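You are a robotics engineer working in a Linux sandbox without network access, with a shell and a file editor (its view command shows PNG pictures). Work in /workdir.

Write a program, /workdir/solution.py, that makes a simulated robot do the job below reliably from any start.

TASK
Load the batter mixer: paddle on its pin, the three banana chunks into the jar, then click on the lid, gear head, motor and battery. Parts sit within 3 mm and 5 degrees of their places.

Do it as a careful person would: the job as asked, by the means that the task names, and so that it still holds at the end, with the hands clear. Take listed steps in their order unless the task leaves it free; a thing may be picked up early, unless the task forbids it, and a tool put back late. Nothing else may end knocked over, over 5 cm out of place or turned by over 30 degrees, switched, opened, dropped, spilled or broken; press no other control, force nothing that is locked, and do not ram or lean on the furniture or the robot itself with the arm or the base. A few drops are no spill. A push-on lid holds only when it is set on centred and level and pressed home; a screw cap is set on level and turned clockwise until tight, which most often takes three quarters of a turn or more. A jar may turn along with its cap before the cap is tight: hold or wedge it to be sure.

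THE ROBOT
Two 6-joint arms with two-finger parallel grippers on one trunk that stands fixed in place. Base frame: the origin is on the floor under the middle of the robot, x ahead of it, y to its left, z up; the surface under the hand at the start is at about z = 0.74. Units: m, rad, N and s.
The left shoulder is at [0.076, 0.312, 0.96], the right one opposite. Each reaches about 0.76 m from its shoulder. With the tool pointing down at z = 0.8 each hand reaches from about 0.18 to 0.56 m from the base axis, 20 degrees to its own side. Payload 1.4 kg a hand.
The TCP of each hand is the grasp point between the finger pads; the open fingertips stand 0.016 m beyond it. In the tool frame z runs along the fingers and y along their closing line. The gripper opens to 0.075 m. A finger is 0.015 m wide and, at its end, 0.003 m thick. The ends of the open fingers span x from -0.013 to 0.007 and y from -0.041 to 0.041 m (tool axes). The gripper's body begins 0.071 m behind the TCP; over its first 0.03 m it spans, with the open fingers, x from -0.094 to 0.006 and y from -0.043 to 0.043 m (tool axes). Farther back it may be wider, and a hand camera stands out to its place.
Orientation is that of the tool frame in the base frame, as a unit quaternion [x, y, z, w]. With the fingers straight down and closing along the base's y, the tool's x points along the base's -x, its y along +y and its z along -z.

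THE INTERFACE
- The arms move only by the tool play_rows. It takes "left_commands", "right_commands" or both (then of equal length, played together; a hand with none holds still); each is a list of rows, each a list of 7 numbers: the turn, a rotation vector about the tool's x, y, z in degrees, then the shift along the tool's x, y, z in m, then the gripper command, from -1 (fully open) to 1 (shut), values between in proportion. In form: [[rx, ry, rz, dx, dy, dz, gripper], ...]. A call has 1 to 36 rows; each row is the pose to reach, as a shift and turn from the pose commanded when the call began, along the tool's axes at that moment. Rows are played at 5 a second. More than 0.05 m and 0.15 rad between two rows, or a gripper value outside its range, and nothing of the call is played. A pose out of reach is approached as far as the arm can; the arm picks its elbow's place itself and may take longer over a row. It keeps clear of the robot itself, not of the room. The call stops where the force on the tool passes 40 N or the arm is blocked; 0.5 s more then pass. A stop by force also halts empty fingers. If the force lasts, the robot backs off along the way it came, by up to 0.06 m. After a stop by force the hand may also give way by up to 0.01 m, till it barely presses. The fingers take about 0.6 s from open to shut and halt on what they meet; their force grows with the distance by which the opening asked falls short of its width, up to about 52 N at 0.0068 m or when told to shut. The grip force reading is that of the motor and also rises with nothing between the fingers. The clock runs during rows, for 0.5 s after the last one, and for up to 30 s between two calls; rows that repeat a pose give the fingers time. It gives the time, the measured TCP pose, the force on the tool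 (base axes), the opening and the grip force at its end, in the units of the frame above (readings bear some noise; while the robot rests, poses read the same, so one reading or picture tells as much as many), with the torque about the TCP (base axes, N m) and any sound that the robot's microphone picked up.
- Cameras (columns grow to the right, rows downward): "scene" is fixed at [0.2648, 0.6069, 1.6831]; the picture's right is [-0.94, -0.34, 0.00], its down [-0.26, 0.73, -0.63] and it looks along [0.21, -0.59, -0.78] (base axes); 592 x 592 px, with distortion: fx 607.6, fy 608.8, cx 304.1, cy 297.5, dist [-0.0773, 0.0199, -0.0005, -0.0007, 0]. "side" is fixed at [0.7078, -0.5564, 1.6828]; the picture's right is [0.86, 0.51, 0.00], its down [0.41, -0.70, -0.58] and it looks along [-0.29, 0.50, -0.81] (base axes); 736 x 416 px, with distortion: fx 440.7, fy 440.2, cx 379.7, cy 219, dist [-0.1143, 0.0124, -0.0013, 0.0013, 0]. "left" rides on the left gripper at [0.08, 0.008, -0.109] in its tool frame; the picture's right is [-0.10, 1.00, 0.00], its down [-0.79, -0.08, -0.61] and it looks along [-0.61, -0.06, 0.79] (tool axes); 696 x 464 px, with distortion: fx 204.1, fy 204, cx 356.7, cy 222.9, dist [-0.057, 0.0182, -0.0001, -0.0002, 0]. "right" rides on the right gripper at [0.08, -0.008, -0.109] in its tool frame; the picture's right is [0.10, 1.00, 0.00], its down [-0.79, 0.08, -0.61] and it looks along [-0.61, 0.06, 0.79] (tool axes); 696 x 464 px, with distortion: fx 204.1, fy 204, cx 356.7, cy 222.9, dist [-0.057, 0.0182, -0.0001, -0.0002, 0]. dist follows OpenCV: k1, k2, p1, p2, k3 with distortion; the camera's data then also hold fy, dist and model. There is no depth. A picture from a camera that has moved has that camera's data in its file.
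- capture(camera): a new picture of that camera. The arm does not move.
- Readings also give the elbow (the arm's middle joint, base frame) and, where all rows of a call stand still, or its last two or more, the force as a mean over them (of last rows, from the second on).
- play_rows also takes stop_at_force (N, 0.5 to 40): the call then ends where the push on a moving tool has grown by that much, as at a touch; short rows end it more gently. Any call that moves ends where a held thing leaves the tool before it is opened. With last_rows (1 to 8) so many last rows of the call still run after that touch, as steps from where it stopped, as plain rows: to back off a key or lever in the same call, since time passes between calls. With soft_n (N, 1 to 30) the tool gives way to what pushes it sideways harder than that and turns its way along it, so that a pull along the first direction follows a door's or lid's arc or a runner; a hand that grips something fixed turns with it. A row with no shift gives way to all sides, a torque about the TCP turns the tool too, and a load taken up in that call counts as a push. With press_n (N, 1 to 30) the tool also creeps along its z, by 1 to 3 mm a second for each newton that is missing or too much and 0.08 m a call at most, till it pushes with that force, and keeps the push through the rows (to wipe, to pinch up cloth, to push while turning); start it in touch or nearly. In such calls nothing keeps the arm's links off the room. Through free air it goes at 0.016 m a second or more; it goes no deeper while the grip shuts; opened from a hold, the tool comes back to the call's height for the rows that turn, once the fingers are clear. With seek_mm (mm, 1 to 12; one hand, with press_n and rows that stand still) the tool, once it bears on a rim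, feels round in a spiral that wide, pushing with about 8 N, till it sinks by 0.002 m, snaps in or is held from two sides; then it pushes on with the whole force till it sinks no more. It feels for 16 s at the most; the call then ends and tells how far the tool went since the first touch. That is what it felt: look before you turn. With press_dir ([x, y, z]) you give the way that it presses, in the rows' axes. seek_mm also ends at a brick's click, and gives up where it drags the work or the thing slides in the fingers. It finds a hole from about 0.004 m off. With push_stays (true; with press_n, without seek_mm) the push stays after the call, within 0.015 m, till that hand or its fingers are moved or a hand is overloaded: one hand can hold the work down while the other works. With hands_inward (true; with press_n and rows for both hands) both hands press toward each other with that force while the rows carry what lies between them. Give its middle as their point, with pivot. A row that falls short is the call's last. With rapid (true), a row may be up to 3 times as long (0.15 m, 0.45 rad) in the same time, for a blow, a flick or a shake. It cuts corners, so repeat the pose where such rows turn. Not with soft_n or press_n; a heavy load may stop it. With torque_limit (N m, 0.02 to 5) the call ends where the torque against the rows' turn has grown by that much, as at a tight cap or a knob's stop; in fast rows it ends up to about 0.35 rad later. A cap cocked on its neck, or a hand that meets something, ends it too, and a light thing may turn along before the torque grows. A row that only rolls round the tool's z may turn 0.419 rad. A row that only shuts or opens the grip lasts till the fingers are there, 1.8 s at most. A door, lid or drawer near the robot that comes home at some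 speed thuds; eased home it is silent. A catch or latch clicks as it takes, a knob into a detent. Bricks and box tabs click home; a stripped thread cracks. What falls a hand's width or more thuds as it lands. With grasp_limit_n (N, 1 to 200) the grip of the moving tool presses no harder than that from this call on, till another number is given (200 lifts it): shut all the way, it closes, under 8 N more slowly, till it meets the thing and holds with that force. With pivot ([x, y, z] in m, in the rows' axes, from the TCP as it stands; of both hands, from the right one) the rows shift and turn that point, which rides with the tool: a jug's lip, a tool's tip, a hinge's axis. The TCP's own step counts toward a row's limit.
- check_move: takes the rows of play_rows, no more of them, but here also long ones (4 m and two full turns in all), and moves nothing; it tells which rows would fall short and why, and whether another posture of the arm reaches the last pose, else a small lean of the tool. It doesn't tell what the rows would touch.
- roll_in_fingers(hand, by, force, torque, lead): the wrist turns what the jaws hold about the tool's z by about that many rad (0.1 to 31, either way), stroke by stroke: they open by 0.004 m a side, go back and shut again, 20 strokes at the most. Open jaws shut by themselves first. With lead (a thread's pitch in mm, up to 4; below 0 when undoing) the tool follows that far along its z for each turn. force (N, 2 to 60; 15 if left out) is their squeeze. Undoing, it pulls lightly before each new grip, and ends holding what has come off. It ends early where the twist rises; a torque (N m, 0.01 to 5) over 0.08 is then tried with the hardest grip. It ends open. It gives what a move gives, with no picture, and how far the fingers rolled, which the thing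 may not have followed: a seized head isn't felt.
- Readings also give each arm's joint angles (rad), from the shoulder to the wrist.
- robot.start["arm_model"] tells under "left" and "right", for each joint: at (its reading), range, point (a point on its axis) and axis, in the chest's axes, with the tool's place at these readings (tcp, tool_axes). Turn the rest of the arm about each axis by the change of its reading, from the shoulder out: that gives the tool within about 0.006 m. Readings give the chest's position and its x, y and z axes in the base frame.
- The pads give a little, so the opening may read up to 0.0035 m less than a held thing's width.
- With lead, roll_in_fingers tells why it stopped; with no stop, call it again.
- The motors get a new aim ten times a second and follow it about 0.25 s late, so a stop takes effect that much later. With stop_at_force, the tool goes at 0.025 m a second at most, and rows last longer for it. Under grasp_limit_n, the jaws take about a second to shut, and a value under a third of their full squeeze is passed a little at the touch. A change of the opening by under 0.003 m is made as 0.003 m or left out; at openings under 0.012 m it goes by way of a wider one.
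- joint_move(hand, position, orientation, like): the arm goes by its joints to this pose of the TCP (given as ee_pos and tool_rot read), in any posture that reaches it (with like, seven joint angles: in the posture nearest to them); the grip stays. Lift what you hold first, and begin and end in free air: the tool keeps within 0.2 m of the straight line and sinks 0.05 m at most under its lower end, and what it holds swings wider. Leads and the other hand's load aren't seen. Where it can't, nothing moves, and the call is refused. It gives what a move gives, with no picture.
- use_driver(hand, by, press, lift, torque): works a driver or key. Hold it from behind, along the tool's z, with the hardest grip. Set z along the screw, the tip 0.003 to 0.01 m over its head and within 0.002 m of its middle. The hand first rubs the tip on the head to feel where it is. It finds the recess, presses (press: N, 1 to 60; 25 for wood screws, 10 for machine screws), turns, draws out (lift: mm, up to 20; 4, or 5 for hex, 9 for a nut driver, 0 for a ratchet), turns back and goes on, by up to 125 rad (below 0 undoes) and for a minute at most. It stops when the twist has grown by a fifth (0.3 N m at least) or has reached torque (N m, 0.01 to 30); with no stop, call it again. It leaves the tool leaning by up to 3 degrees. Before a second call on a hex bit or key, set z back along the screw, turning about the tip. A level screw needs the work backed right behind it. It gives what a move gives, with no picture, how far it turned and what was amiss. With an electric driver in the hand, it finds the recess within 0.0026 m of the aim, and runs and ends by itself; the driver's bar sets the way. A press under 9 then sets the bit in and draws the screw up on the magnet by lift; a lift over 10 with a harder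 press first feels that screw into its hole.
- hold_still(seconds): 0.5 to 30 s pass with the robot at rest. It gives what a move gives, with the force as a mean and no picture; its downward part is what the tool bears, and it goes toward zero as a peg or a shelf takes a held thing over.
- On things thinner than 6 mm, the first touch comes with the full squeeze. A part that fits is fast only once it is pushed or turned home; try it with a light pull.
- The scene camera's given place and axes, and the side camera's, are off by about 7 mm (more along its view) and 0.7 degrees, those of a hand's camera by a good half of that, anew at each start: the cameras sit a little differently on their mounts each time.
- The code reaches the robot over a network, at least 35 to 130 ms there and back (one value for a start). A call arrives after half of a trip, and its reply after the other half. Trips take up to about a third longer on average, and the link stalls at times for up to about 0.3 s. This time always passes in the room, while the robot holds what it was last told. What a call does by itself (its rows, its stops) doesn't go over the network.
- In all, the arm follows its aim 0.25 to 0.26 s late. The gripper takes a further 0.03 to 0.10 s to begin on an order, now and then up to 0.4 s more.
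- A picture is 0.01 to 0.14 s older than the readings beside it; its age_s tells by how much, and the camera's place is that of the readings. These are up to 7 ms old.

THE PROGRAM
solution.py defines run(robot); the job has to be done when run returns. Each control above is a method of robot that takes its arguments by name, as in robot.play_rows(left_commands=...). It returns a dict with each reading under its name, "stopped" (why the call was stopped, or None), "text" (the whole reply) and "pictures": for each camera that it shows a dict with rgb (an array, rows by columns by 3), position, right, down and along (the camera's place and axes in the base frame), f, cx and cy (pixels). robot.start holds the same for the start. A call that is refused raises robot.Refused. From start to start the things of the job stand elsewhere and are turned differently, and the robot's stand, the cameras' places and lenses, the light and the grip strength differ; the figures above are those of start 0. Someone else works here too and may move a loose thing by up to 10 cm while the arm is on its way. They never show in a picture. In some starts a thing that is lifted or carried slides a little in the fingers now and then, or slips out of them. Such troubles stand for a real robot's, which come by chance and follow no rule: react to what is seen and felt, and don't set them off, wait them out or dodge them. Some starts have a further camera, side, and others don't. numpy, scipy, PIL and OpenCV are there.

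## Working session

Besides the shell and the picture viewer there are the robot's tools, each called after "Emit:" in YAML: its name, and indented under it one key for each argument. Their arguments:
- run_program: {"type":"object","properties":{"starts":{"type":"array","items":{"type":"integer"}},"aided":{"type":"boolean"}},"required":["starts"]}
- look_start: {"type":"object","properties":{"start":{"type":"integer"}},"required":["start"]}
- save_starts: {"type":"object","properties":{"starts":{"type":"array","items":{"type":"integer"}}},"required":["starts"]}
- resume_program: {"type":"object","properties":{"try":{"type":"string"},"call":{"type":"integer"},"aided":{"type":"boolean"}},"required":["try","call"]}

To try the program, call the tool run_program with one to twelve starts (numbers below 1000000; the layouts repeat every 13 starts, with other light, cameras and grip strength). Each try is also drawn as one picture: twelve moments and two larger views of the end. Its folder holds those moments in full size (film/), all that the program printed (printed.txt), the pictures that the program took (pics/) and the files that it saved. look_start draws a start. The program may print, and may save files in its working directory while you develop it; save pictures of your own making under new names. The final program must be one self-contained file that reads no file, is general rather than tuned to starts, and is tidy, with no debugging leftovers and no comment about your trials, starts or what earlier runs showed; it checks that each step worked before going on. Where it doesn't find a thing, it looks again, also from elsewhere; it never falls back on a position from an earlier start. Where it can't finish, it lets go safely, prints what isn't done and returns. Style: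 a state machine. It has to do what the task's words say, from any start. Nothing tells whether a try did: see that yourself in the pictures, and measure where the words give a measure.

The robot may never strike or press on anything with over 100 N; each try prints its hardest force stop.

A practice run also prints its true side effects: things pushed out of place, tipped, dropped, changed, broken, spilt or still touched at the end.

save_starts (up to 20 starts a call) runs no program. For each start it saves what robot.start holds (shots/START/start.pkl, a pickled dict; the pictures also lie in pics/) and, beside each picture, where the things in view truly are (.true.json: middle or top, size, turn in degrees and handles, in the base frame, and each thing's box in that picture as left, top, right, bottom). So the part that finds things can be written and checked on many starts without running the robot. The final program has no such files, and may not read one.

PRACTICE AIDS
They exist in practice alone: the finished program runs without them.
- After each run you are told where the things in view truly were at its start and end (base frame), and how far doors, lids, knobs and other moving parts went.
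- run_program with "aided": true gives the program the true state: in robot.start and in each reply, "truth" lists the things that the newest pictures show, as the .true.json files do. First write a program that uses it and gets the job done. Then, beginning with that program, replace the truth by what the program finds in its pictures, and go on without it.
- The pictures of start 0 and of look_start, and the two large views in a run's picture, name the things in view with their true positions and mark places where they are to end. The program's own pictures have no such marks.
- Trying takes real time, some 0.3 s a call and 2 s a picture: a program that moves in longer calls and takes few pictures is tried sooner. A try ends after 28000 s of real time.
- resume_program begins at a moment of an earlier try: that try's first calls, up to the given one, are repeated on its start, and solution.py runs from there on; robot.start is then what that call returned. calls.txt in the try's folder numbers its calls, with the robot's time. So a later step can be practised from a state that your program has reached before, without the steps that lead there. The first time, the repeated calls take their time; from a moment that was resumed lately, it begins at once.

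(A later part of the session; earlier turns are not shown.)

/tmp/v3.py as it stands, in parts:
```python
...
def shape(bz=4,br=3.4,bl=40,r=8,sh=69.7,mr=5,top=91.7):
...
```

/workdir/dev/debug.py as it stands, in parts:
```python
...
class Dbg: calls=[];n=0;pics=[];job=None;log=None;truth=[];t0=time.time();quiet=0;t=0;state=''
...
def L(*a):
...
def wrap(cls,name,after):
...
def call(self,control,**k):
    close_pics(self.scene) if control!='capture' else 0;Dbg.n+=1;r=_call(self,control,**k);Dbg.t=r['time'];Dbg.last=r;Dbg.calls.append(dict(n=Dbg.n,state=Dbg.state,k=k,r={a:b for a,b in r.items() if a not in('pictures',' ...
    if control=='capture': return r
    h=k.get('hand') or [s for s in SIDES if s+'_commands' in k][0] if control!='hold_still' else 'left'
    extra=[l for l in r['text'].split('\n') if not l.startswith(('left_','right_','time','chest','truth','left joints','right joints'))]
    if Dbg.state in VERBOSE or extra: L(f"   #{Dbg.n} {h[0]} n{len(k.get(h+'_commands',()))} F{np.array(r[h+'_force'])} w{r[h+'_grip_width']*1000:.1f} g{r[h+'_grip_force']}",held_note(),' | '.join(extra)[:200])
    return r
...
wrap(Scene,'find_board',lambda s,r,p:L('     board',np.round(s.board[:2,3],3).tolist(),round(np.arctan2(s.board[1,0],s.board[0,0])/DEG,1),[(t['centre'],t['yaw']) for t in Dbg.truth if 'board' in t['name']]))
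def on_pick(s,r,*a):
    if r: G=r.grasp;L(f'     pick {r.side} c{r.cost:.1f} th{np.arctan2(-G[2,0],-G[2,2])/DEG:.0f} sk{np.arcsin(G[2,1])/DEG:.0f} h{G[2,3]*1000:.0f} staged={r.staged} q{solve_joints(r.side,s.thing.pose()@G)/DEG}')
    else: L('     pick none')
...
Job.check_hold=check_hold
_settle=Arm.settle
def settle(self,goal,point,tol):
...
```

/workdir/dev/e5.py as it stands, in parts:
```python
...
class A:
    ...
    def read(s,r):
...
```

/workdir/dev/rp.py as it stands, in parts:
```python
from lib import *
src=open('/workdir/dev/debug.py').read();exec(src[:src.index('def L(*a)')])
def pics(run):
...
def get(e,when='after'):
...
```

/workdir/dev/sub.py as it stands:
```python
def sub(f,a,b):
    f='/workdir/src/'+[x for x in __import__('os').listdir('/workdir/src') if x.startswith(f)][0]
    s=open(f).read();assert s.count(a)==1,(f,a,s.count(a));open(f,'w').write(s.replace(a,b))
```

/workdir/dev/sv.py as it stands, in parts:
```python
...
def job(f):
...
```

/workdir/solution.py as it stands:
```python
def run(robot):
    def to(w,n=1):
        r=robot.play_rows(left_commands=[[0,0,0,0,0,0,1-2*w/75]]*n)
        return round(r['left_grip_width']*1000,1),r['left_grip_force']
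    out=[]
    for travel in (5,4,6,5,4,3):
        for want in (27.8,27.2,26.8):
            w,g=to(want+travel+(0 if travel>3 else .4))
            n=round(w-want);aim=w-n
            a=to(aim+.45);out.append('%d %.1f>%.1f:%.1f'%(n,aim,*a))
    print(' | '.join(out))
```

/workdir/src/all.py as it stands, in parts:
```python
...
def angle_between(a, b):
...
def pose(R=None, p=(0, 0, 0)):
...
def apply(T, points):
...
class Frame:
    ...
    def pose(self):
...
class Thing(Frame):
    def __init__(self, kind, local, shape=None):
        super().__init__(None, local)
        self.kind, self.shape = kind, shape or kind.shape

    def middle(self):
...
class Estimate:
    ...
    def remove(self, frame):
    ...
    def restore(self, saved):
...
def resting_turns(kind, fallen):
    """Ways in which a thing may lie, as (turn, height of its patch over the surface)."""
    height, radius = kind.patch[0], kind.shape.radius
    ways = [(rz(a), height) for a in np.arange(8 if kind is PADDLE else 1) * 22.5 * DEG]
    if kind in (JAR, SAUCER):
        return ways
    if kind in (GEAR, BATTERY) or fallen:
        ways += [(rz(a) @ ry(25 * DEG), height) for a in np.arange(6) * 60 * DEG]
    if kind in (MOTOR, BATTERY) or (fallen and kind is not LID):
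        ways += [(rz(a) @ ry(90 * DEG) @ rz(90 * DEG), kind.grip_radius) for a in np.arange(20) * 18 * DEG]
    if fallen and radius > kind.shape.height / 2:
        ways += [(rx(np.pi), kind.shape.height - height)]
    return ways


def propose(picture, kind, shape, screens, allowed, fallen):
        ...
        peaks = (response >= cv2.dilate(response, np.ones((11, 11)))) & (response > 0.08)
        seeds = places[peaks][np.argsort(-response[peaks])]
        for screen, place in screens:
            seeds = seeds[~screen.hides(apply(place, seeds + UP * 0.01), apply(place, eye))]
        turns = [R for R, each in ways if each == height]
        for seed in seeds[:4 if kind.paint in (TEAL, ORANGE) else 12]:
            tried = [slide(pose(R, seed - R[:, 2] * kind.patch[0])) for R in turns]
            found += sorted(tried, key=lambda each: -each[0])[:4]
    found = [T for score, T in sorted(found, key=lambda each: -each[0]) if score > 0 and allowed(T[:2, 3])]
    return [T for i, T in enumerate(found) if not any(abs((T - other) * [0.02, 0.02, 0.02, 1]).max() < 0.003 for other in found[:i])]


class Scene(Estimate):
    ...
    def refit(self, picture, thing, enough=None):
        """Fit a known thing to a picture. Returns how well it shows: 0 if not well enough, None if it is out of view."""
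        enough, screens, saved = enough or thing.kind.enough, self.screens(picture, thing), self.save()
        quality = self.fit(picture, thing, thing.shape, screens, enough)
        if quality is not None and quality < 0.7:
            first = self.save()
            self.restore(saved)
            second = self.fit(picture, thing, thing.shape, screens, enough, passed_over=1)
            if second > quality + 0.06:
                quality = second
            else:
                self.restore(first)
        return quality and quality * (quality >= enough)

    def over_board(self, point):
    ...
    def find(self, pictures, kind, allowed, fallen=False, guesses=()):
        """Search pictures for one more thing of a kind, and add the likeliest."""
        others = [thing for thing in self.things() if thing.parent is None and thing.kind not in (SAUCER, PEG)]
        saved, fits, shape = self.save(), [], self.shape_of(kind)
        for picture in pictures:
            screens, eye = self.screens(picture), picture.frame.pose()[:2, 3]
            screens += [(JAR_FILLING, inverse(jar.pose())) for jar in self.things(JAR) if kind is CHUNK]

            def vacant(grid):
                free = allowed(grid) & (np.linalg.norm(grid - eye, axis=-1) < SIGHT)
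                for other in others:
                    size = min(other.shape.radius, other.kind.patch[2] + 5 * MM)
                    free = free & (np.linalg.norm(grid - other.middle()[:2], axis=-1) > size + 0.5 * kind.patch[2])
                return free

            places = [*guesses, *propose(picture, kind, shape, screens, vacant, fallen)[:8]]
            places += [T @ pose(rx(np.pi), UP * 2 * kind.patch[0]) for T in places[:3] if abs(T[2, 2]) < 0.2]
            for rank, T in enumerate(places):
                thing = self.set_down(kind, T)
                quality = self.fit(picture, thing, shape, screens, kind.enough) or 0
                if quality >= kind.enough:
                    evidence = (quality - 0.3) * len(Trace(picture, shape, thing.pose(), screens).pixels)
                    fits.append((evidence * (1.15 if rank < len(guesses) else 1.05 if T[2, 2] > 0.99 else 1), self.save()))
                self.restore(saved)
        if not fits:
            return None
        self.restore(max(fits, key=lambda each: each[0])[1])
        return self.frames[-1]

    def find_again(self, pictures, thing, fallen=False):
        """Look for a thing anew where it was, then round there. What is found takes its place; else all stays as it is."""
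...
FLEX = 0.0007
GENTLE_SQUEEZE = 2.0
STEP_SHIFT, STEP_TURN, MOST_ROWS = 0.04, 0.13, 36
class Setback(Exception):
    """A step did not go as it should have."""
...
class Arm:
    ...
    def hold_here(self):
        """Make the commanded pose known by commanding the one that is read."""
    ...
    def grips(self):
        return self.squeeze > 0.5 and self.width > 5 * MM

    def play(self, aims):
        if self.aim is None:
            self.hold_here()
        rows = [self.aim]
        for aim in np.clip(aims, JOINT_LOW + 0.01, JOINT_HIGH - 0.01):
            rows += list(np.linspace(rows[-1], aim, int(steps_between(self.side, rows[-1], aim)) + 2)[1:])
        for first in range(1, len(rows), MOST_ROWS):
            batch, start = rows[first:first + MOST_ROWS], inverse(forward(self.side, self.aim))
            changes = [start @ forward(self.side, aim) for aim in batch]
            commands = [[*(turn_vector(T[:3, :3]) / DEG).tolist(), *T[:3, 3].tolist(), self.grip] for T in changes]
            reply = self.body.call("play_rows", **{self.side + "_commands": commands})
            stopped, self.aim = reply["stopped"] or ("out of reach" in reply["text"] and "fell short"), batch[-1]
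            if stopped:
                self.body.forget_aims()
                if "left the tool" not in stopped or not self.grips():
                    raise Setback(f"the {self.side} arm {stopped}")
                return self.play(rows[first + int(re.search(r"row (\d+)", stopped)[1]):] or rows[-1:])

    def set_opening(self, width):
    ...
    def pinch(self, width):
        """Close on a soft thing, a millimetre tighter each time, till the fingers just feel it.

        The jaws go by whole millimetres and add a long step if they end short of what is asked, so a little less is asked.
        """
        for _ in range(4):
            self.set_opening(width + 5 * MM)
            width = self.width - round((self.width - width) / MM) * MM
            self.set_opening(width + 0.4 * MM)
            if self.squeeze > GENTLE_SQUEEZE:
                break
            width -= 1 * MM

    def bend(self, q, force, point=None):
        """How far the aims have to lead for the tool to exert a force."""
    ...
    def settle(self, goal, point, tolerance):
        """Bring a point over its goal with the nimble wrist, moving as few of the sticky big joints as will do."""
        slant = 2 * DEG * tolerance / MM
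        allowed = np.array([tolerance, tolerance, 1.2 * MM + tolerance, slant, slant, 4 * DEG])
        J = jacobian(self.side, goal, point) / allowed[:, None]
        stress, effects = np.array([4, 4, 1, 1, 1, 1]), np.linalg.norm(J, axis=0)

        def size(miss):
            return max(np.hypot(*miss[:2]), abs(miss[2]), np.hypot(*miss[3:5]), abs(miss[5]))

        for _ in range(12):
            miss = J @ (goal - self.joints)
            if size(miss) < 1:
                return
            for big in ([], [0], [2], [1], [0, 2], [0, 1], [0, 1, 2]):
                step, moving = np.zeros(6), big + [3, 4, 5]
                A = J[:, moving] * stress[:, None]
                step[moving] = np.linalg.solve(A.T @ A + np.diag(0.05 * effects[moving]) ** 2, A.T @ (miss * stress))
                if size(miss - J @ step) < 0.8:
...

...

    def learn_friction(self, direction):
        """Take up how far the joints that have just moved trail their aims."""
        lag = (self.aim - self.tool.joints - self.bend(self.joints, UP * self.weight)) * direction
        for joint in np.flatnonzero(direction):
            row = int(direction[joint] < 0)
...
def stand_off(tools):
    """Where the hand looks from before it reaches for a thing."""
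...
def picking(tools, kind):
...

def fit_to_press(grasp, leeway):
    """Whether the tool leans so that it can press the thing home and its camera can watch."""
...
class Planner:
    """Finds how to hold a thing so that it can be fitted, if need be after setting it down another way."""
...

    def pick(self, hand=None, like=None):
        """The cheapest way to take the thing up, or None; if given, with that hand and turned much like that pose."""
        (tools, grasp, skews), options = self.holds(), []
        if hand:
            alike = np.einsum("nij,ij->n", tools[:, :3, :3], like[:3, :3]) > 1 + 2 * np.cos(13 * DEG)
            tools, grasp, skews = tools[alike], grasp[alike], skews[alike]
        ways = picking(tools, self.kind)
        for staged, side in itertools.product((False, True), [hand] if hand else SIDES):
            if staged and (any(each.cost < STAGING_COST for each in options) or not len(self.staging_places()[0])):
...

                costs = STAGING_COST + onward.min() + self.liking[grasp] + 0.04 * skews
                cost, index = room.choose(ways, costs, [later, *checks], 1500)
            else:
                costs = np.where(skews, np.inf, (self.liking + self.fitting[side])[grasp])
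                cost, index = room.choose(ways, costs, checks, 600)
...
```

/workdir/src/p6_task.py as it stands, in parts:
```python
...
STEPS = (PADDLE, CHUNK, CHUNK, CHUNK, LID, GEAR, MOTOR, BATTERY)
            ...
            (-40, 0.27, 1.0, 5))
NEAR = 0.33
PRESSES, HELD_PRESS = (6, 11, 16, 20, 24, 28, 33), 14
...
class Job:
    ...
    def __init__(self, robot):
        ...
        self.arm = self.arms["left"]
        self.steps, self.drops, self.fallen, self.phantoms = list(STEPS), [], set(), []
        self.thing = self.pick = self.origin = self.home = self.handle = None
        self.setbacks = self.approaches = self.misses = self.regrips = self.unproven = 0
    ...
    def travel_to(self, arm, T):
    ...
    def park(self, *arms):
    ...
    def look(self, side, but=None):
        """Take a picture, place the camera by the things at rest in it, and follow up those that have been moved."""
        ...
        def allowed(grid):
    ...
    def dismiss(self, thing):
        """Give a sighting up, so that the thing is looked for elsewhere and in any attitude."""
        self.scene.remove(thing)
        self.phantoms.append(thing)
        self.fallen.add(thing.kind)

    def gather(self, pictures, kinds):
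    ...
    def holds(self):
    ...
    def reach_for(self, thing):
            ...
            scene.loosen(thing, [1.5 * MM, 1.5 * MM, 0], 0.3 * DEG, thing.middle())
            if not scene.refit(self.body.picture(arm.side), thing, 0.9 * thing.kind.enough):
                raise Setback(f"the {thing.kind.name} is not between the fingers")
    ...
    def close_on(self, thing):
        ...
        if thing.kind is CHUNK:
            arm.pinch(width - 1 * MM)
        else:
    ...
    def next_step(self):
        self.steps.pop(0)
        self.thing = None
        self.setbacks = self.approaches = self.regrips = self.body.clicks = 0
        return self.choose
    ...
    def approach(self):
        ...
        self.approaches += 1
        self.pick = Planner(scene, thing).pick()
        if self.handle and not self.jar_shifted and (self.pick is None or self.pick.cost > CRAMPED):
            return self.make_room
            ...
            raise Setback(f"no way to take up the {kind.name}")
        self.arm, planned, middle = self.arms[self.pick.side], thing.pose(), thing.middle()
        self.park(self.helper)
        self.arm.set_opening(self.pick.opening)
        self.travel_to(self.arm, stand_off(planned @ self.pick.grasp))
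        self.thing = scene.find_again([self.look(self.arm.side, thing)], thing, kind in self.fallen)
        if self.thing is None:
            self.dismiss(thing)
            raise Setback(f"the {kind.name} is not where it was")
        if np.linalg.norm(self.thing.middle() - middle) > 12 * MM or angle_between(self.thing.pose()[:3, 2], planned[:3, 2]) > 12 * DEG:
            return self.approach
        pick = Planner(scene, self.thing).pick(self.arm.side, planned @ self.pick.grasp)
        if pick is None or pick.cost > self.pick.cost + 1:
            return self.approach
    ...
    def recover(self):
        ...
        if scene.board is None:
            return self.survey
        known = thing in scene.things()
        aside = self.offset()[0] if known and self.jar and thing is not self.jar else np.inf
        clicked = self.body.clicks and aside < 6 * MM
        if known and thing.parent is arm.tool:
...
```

```bash
cd /workdir/dev; cat > e1.py <<'E'
from sub import sub
# --- motion
sub('p4','GENTLE_SQUEEZE = 2.0','LEAST_SQUEEZE, GENTLE_SQUEEZE = 0.35, 1.4')
sub('p4','''        return self.squeeze > 0.5 and self.width > 5 * MM
''','''        """Whether the fingers feel something between them; a light grip may need more than one reading."""
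        for _ in range(2):
            if self.squeeze <= LEAST_SQUEEZE:
                self.body.call("hold_still", seconds=0.5)
        return self.squeeze > LEAST_SQUEEZE and self.width > 5 * MM
''')
sub('p4','''if "left the tool" not in stopped or not self.grips():''','''if "left the tool" not in stopped or (self.weight and not self.grips()):''')
sub('p4','''        """Close on a soft thing, a millimetre tighter each time, till the fingers just feel it.

        The jaws go by whole millimetres and add a long step if they end short of what is asked, so a little less is asked.
        """
        for _ in range(4):
            self.set_opening(width + 5 * MM)
            width = self.width - round((self.width - width) / MM) * MM
            self.set_opening(width + 0.4 * MM)
            if self.squeeze > GENTLE_SQUEEZE:
                break
            width -= 1 * MM
''','''        """Close on a soft thing, up to a millimetre tighter each time, till the fingers just feel it.

        The jaws go by whole millimetres and add a long step if they end short of what is asked, so a little less is asked.
        """
        for _ in range(6):
            self.set_opening(width + 4.5 * MM)
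            width = self.width - np.floor((self.width - width) / MM) * MM
            self.set_opening(width + 0.35 * MM)
            first = self.squeeze
            self.set_opening(width + 0.35 * MM)
            if (first + self.squeeze) / 2 > GENTLE_SQUEEZE:
                break
            width -= 1.15 * MM
''')
sub('p4','''            if size(miss) < 1:
                return
            for big''','''            if size(miss) < 1 or abs(self.lag()).max() > 3.2 * DEG:
                return
            for big''')
sub('p4','''    def learn_friction(self, direction):
        """Take up how far the joints that have just moved trail their aims."""
        lag = (self.aim - self.tool.joints - self.bend(self.joints, UP * self.weight)) * direction
''','''    def lag(self):
        """How far the joints trail their aims, beyond what the load explains."""
        return self.aim - self.tool.joints - self.bend(self.joints, UP * self.weight)

    def learn_friction(self, direction):
        """Take up the lag of the joints that have just moved."""
        lag = self.lag() * direction
''')
sub('p4','''        for _ in range(12):
            miss = J''','''        if self.aim is None:
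            self.hold_here()
        for _ in range(12):
            miss = J''')
# --- vision
sub('p3','''    if fallen and radius > kind.shape.height / 2:''','''    if fallen and kind is not CHUNK and radius > kind.shape.height / 2:''')
sub('p3','''    found = [T for score, T in sorted(found, key=lambda each: -each[0]) if score > 0 and allowed(T[:2, 3])]''',
'''    found = [T for score, T in sorted(found, key=lambda each: -each[0]) if score > 0 and allowed(apply(T, UP * kind.patch[0])[:2])]''')
sub('p3','''                quality = self.fit(picture, thing, shape, screens, kind.enough) or 0
                if quality >= kind.enough:
                    evidence = (quality - 0.3) * len(''','''                thing.best_fit = self.fit(picture, thing, shape, screens, kind.enough) or 0
                if thing.best_fit >= kind.enough and (rank < len(guesses) or allowed(thing.middle()[:2])):
                    evidence = (thing.best_fit - 0.3) * len(''')
sub('p3','''        self.kind, self.shape = kind, shape or kind.shape
''','''        self.kind, self.shape, self.best_fit = kind, shape or kind.shape, 0
''')
sub('p3','''                self.restore(first)
        return quality''','''                self.restore(first)
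        thing.best_fit = max(thing.best_fit, quality or 0)
        return quality''')
# --- planner
sub('p5','''    def pick(self, hand=None, like=None):
        """The cheapest way to take the thing up, or None; if given, with that hand and turned much like that pose."""
        (tools, grasp, skews), options = self.holds(), []
        if hand:
            alike = np.einsum("nij,ij->n", tools[:, :3, :3], like[:3, :3]) > 1 + 2 * np.cos(13 * DEG)
            tools, grasp, skews = tools[alike], grasp[alike], skews[alike]
        ways = picking(tools, self.kind)
''','''    def pick(self, hand=None, like=None, unlike=()):
        """The cheapest way to take the thing up, or None.

        If given, it is with that hand and turned much like one tool pose, and rather unlike some others.
        """
        (tools, grasp, skews), options = self.holds(), []
        if hand:
            alike = turns_from(like, tools) < 13 * DEG
            tools, grasp, skews = tools[alike], grasp[alike], skews[alike]
        ways, dislike = picking(tools, self.kind), self.liking[grasp]
        for T in unlike:
            if np.linalg.norm(T[:3, 3] - self.thing.middle()) < 50 * MM:
                dislike = dislike + np.maximum(1 - turns_from(T, tools) / (35 * DEG), 0)
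''')
sub('p5','''onward.min() + self.liking[grasp] + 0.04 * skews''','''onward.min() + dislike + 0.04 * skews''')
sub('p5','''(self.liking + self.fitting[side])[grasp])''','''dislike + self.fitting[side][grasp])''')
sub('p5','''def fit_to_press(''','''def turns_from(T, tools):
    """The angles by which tool poses are turned from one pose."""
    return np.arccos(np.clip((np.einsum("nij,ij->n", tools[:, :3, :3], T[:3, :3]) - 1) / 2, -1, 1))


def fit_to_press(''')
# --- job
sub('p6','''        """Give a sighting up, so that the thing is looked for elsewhere and in any attitude."""
        self.scene.remove(thing)
        self.phantoms.append(thing)
        self.fallen.add(thing.kind)
''','''        """Give a sighting up; after a faint one, the thing is looked for elsewhere first."""
        self.scene.remove(thing)
        if thing.best_fit < PLAIN_SIGHT:
            self.phantoms.append(thing)
''')
sub('p6','NEAR = 0.33','NEAR, PLAIN_SIGHT = 0.33, 0.68')
sub('p6','''self.steps, self.drops, self.fallen, self.phantoms = list(STEPS), [], set(), []
''','''self.steps, self.drops, self.fallen, self.phantoms, self.tried = list(STEPS), [], set(), [], {}
''')
sub('p6','0.9 * thing.kind.enough','0.35')
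sub('p6','''        self.thing = None
        self.setbacks =''','''        self.thing, self.tried = None, {}
        self.setbacks =''')
sub('p6','''        self.pick = Planner(scene, thing).pick()
''','''        self.pick = Planner(scene, thing).pick(unlike=[T for setbacks, T in self.tried.items() if setbacks < self.setbacks])
''')
sub('p6','''        self.arm, planned, middle = self.arms[self.pick.side], thing.pose(), thing.middle()
        self.park(self.helper)
        self.arm.set_opening(self.pick.opening)
        self.travel_to(self.arm, stand_off(planned @ self.pick.grasp))
        self.thing = scene.find_again([self.look(self.arm.side, thing)], thing, kind in self.fallen)
        if self.thing is None:
            self.dismiss(thing)
            raise Setback(f"the {kind.name} is not where it was")
        if np.linalg.norm(self.thing.middle() - middle) > 12 * MM or angle_between(self.thing.pose()[:3, 2], planned[:3, 2]) > 12 * DEG:
            return self.approach
        pick = Planner(scene, self.thing).pick(self.arm.side, planned @ self.pick.grasp)
''','''        arm = self.arm = self.arms[self.pick.side]
        goal = self.tried[self.setbacks] = thing.pose() @ self.pick.grasp
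        middle, axis = thing.middle(), thing.pose()[:3, 2]
        self.park(self.helper)
        arm.set_opening(self.pick.opening)
        self.travel_to(arm, stand_off(goal))
        picture = self.look(arm.side, thing)
        self.thing = scene.find_again([picture], thing, kind in self.fallen)
        if self.thing is None and self.setbacks > 2 and scene.refit(picture, thing, TRACKED):
            self.thing = thing
        if self.thing is None:
            self.dismiss(thing)
            raise Setback(f"the {kind.name} is not where it was")
        if (np.linalg.norm(self.thing.middle() - middle) > 12 * MM or angle_between(self.thing.pose()[:3, 2], axis) > 12 * DEG
                or np.linalg.norm((arm.pose() - stand_off(goal))[:3, 3]) > 18 * MM):
            return self.approach
        pick = Planner(scene, self.thing).pick(arm.side, goal)
''')
sub('p6','''            return self.survey
        known =''','''            return self.survey
        if self.setbacks > 1:
            self.fallen.update(self.steps[:1])
        known =''')
s=open('debug.py').read().replace("def on_pick(s,r,*a):","def on_pick(s,r,*a,**k):").replace("""    h=k.get('hand') or [s for s in SIDES if s+'_commands' in k][0] if control!='hold_still' else 'left'""","""    h=k.get('hand') or [s for s in SIDES if s+'_commands' in k][0] if control!='hold_still' else Dbg.job.arm.side
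    if control=='hold_still': k['hand']=h;L('   hold_still',r[h+'_grip_force'])""")
s=s.replace("_settle=Arm.settle","wrap(Arm,'pinch',lambda s,r,w:L('     pinch',[(round(c['r'][s.side+'_grip_width']*1000,1),c['r'][s.side+'_grip_force']) for c in Dbg.calls[-18:] if c['state']==Dbg.state and c['r'][s.side+'_grip_width']<.0295]))\n_settle=Arm.settle")
open('debug.py','w').write(s)
E
python3 e1.py; grep -n "pinch(" ../src/p6_task.py; sed -i 's/arm.pinch(width - 1 \* MM)/arm.pinch(width - 0.6 * MM)/' ../src/p6_task.py; time OMP_NUM_THREADS=1 python3 sv.py | cut -c1-230
```

```text
234:            arm.pinch(width - 1 * MM)
13 L0 7s  jar 0.71/3 pad 0.89/3 ban 0.78/7 ban 0.69/7 ban 0.63/9 lid 0.84/13 gea 0.67/15/1 mot 0.80/6/0h7 bat 0.74/7/4 sau 0.89/5
0 L0 7s  jar 0.67/7 pad 0.78/9 ban 0.84/11 ban 0.80/11 ban 0.75/11 lid 0.80/5 gea 0.73/7/2 mot 0.84/8/0h6 bat 0.89/4/0 sau 0.62/10
26 L0 8s  jar 0.69/7 pad 0.80/10 ban 0.70/9 ban 0.67/7 ban 0.60/9 lid 0.77/8 gea 0.74/9/2 mot 0.76/8/0h8 bat 0.86/6/0 sau 0.60/7
27 L1 7s  jar 0.70/5 pad 0.83/3 ban 0.84/8 ban 0.79/4 ban 0.79/5 NO-lid gea 0.70/11/0 mot 0.83/9/-0h141 bat 0.86/12/0 sau 0.88/6
1 L1 7s  jar 0.71/5 pad 0.85/3 ban 0.83/2 ban 0.79/3 ban 0.82/3 lid 0.85/10 gea 0.75/14/0 mot 0.87/9/0h142 bat 0.92/13/0 sau 0.60/6
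40 L1 7s  jar 0.70/4 pad 0.79/3 ban 0.83/3 ban 0.81/6 ban 0.78/4 lid 0.79/9 gea 0.75/12/0 mot 0.82/7/-0h141 bat 0.85/11/1 sau 0.62/4
41 L2 6s  jar 0.68/3 pad 0.57/2 ban 0.76/4 ban 0.83/2 ban 0.82/3 lid 0.84/3 NO-gear head mot 0.76/2/-0h127 bat 0.91/2/0 sau 0.94/4
2 L2 7s  jar 0.74/1 pad 0.82/1 ban 0.83/3 ban 0.83/2 ban 0.73/3 lid 0.77/2 gea 0.83/2/0 mot 0.80/2/-0h127 bat 0.86/8/0 sau 0.56/3
15 L2 7s  jar 0.77/3 pad 0.86/5 ban 0.85/4 ban 0.78/5 ban 0.73/5 lid 0.80/4 gea 0.82/3/0 mot 0.85/5/-0h128 bat 0.94/6/0 sau 0.54/5
55 L3 7s  jar 0.66/3 pad 0.79/3 ban 0.65/5 lid 0.72/3 gea 0.75/4/1 mot 0.81/4/0h-86 bat 0.95/2/0 sau 0.99/5
3 L3 7s  jar 0.59/2 pad 0.82/5 ban 0.75/7 ban 0.78/7 ban 0.84/8 lid 0.80/3 gea 0.80/3/0 mot 0.85/2/0h-87 bat 0.81/5/-1 sau 0.56/9
16 L3 7s  jar 0.77/2 pad 0.76/3 ban 0.85/6 ban 0.81/4 ban 0.79/4 lid 0.83/0 gea 0.82/1/2 mot 0.91/1/0h-86 bat 0.90/2/1 sau 0.63/3
69 L4 6s  jar 0.72/10 pad 0.82/11 ban 0.83/11 ban 0.73/11 ban 0.77/11 lid 0.71/8 gea 0.51/182/36 mot 0.83/10/-0h-131 bat 0.95/12/0 sau 0.94/11
4 L4 7s  jar 0.74/3 pad 0.79/4 ban 0.77/5 ban 0.68/5 ban 0.68/5 lid 0.78/2 gea 0.85/4/0 mot 0.85/3/0h-131 bat 0.87/4/0 sau 0.64/5
4 L4 7s  jar 0.73/4 pad 0.77/4 ban 0.77/5 ban 0.68/5 ban 0.70/5 lid 0.79/3 gea 0.87/4/0 mot 0.85/4/0h-131 bat 0.85/4/0 sau 0.64/5
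83 L5 7s  jar 0.69/15 pad 0.81/20 ban 0.84/19 ban 0.81/22 ban 0.80/22 lid 0.73/8 NO-gear head mot 0.72/13/0h147 bat 0.83/10/1 sau 0.77/22
5 L5 8s  jar 0.67/9 pad 0.77/13 ban 0.80/14 ban 0.78/16 ban 0.79/13 lid 0.80/6 gea 0.64/8/-2 mot 0.76/9/0h147 bat 0.83/7/2 sau 0.55/14
5 L5 7s  jar 0.67/9 pad 0.77/13 ban 0.80/14 ban 0.78/16 ban 0.79/13 lid 0.80/6 gea 0.64/8/-2 mot 0.76/9/0h147 bat 0.83/7/2 sau 0.55/14
97 L6 7s  jar 0.59/25 pad 0.80/11 ban 0.75/4 ban 0.69/5 ban 0.67/7 lid 0.77/15 gea 0.77/7/1 mot 0.78/27/1h5 bat 0.90/11/0 sau 0.76/4
6 L6 7s  jar 0.67/6 pad 0.81/8 ban 0.72/6 ban 0.66/6 ban 0.64/7 lid 0.73/5 gea 0.76/8/4 mot 0.72/6/-1h9 bat 0.85/6/1 sau 0.62/6
19 L6 7s  jar 0.76/6 pad 0.81/6 ban 0.80/6 ban 0.80/6 ban 0.74/6 lid 0.80/7 gea 0.79/9/0 mot 0.71/7/-1h-173 bat 0.90/7/1 sau 0.62/6
32 L6 7s  jar 0.68/6 pad 0.84/7 ban 0.74/9 ban 0.73/11 ban 0.72/11 lid 0.74/6 gea 0.79/8/1 mot 0.73/7/0h9 bat 0.93/7/0 sau 0.61/9
111 L7 7s  jar 0.60/11 pad 0.82/9 ban 0.59/10 lid 0.74/11 gea 0.70/13/2 mot 0.79/12/0h129 bat 0.88/13/0 sau 0.43/8
7 L7 8s  jar 0.72/11 pad 0.75/16 ban 0.82/17 ban 0.79/21 ban 0.79/18 lid 0.85/9 gea 0.82/12/0 mot 0.85/11/-0h129 bat 0.83/12/1 sau 0.58/22
20 L7 7s  jar 0.71/15 pad 0.83/17 ban 0.76/22 ban 0.67/20 ban 0.65/23 lid 0.84/15 gea 0.74/18/0 mot 0.89/17/-0h128 bat 0.84/19/0 sau 0.63/23
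125 L8 7s  jar 0.64/11 pad 0.75/7 ban 0.85/11 ban 0.80/8 ban 0.80/6 lid 0.83/13 NO-gear head mot 0.70/13/1h54 bat 0.90/12/0 sau 0.85/10
8 L8 7s  jar 0.75/5 pad 0.80/4 ban 0.84/7 ban 0.87/10 ban 0.79/5 lid 0.85/10 gea 0.74/13/-2 mot 0.73/7/-0h55 bat 0.83/12/0 sau 0.51/11
21 L8 7s  jar 0.71/6 pad 0.75/4 ban 0.85/7 ban 0.81/5 ban 0.86/9 lid 0.85/12 gea 0.83/16/-2 mot 0.74/8/-0h56 bat 0.96/13/0 sau 0.56/9
139 L9 7s  jar 0.71/4 pad 0.78/3 ban 0.75/2 ban 0.72/3 ban 0.76/3 NO-lid gea 0.88/3/1 mot 0.82/4/-1h-154 bat 0.87/3/1 sau 0.78/3
9 L9 7s  jar 0.80/3 pad 0.81/3 ban 0.82/4 ban 0.85/6 ban 0.81/3 lid 0.88/6 gea 0.85/9/1 mot 0.83/5/0h-154 bat 0.88/7/0 sau 0.61/9
22 L9 8s  jar 0.77/2 pad 0.85/1 ban 0.85/2 ban 0.81/3 ban 0.80/5 lid 0.78/7 gea 0.81/8/0 mot 0.82/4/-0h-153 bat 0.82/6/0 sau 0.53/3
153 L10 7s  jar 0.70/8 pad 0.87/4 ban 0.80/4 ban 0.77/6 ban 0.68/6 lid 0.80/21 gea 0.82/24/0 mot 0.87/15/-0h-163 bat 0.97/27/-1 sau 0.76/7
10 L10 7s  jar 0.81/6 pad 0.73/3 ban 0.85/8 ban 0.82/5 ban 0.79/6 lid 0.86/16 gea 0.86/18/0 mot 0.83/12/-0h-164 bat 0.74/23/-1 sau 0.63/6
23 L10 7s  jar 0.70/7 pad 0.78/5 ban 0.84/2 ban 0.77/4 ban 0.76/4 lid 0.80/17 gea 0.90/19/0 mot 0.83/12/-0h-163 bat 0.75/24/-1 sau 0.62/4
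11 L11 8s  jar 0.67/8 pad 0.78/10 ban 0.86/9 ban 0.77/10 ban 0.68/9 lid 0.87/7 gea 0.86/8/0 mot 0.82/7/-0h-139 bat 0.95/11/0 sau 0.57/17
24 L11 7s  jar 0.74/5 pad 0.77/6 ban 0.85/8 ban 0.78/7 ban 0.78/9 lid 0.82/5 gea 0.83/6/0 mot 0.85/5/-0h-139 bat 0.95/8/0 sau 0.47/12
168 L12 6s  jar 0.71/7 pad 0.95/6 ban 0.78/7 ban 0.78/6 ban 0.80/5 lid 0.86/9 gea 0.86/9/0 mot 0.86/9/0h-45 bat 0.92/9/0 sau 0.77/7
12 L12 8s  jar 0.76/5 pad 0.81/3 ban 0.75/4 ban 0.70/4 ban 0.69/6 lid 0.82/10 gea 0.84/8/0 mot 0.82/8/-0h-45 bat 0.93/9/0 sau 0.64/5
25 L12 7s  jar 0.70/11 pad 0.68/7 ban 0.72/10 ban 0.61/11 ban 0.61/9 lid 0.81/12 gea 0.84/14/0 mot 0.80/13/-0h-45 bat 0.94/14/0 sau 0.64/10
real	2m28.436s
user	4m49.124s
sys	0m1.262s
```

```bash
cd /workdir && ls && ls dev src && wc -l src/*.py && cat dev/mk.sh && ls runs | tail -20
```

```text
__pycache__
dev
pics
runs
shots
solution.py
src
start0
dev:
a1.py
a2.py
a3.py
a4.py
a5.py
b1.py
b2.py
b3.py
b4.py
b5.py
b6.py
b7.py
b8.py
ba.py
ba4.pkl
ba4_1.5.pkl
ba4_1.pkl
ba4_2.2.pkl
base.py
bodyhits.pkl
c1.py
c2.py
c3.py
c4.py
cal.py
cams4.pkl
cams4b.pkl
cr.py
d1.pkl
d1.py
d2.pkl
d2.py
d3.pkl
d3.py
debug.py
e1.py
e2.py
e3.py
e4.py
e5.py
e6.py
f1.py
g1.pkl
g1.py
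g2.py
k1.pkl
k1.py
k2.pkl
k2.py
lay.py
lays.pkl
lays.py
lib.py
m1.py
mk.sh
plot.py
pm.py
probe.py
r1.py
r2.py
r3.py
replay.py
rp.py
show.py
sub.py
surveys.pkl
sv.py
t1.py
t10.py
t11.py
t12.py
t13.py
t14.py
t2.pkl
t2.py
t3.py
t4.py
t5.py
t6.py
t7.py
t8.py
t9.py
w1.py
w2.py
x1.py
x2.py
x3.py
x4.py
xp.py

src:
all.py
p1_math.py
p2_shapes.py
p3_vision.py
p4_motion.py
p5_plan.py
p6_task.py
  2164 src/all.py
   146 src/p1_math.py
   298 src/p2_shapes.py
   528 src/p3_vision.py
   244 src/p4_motion.py
   372 src/p5_plan.py
   576 src/p6_task.py
  4328 total
#!/bin/bash
# usage: mk.sh [python lines appended]
cd /workdir; cat src/p[0-9]*.py dev/debug.py > solution.py; for a in "$@"; do echo "$a" >> solution.py; done; python3 -m py_compile solution.py
033_start11
033_start12
033_start4
033_start5
033_start8
033_start9
034_start15
034_start16
034_start19
034_start20
034_start21
034_start22
034_start23
034_start24
034_start25
034_start26
034_start32
034_start40
035_start32
036_start32
```

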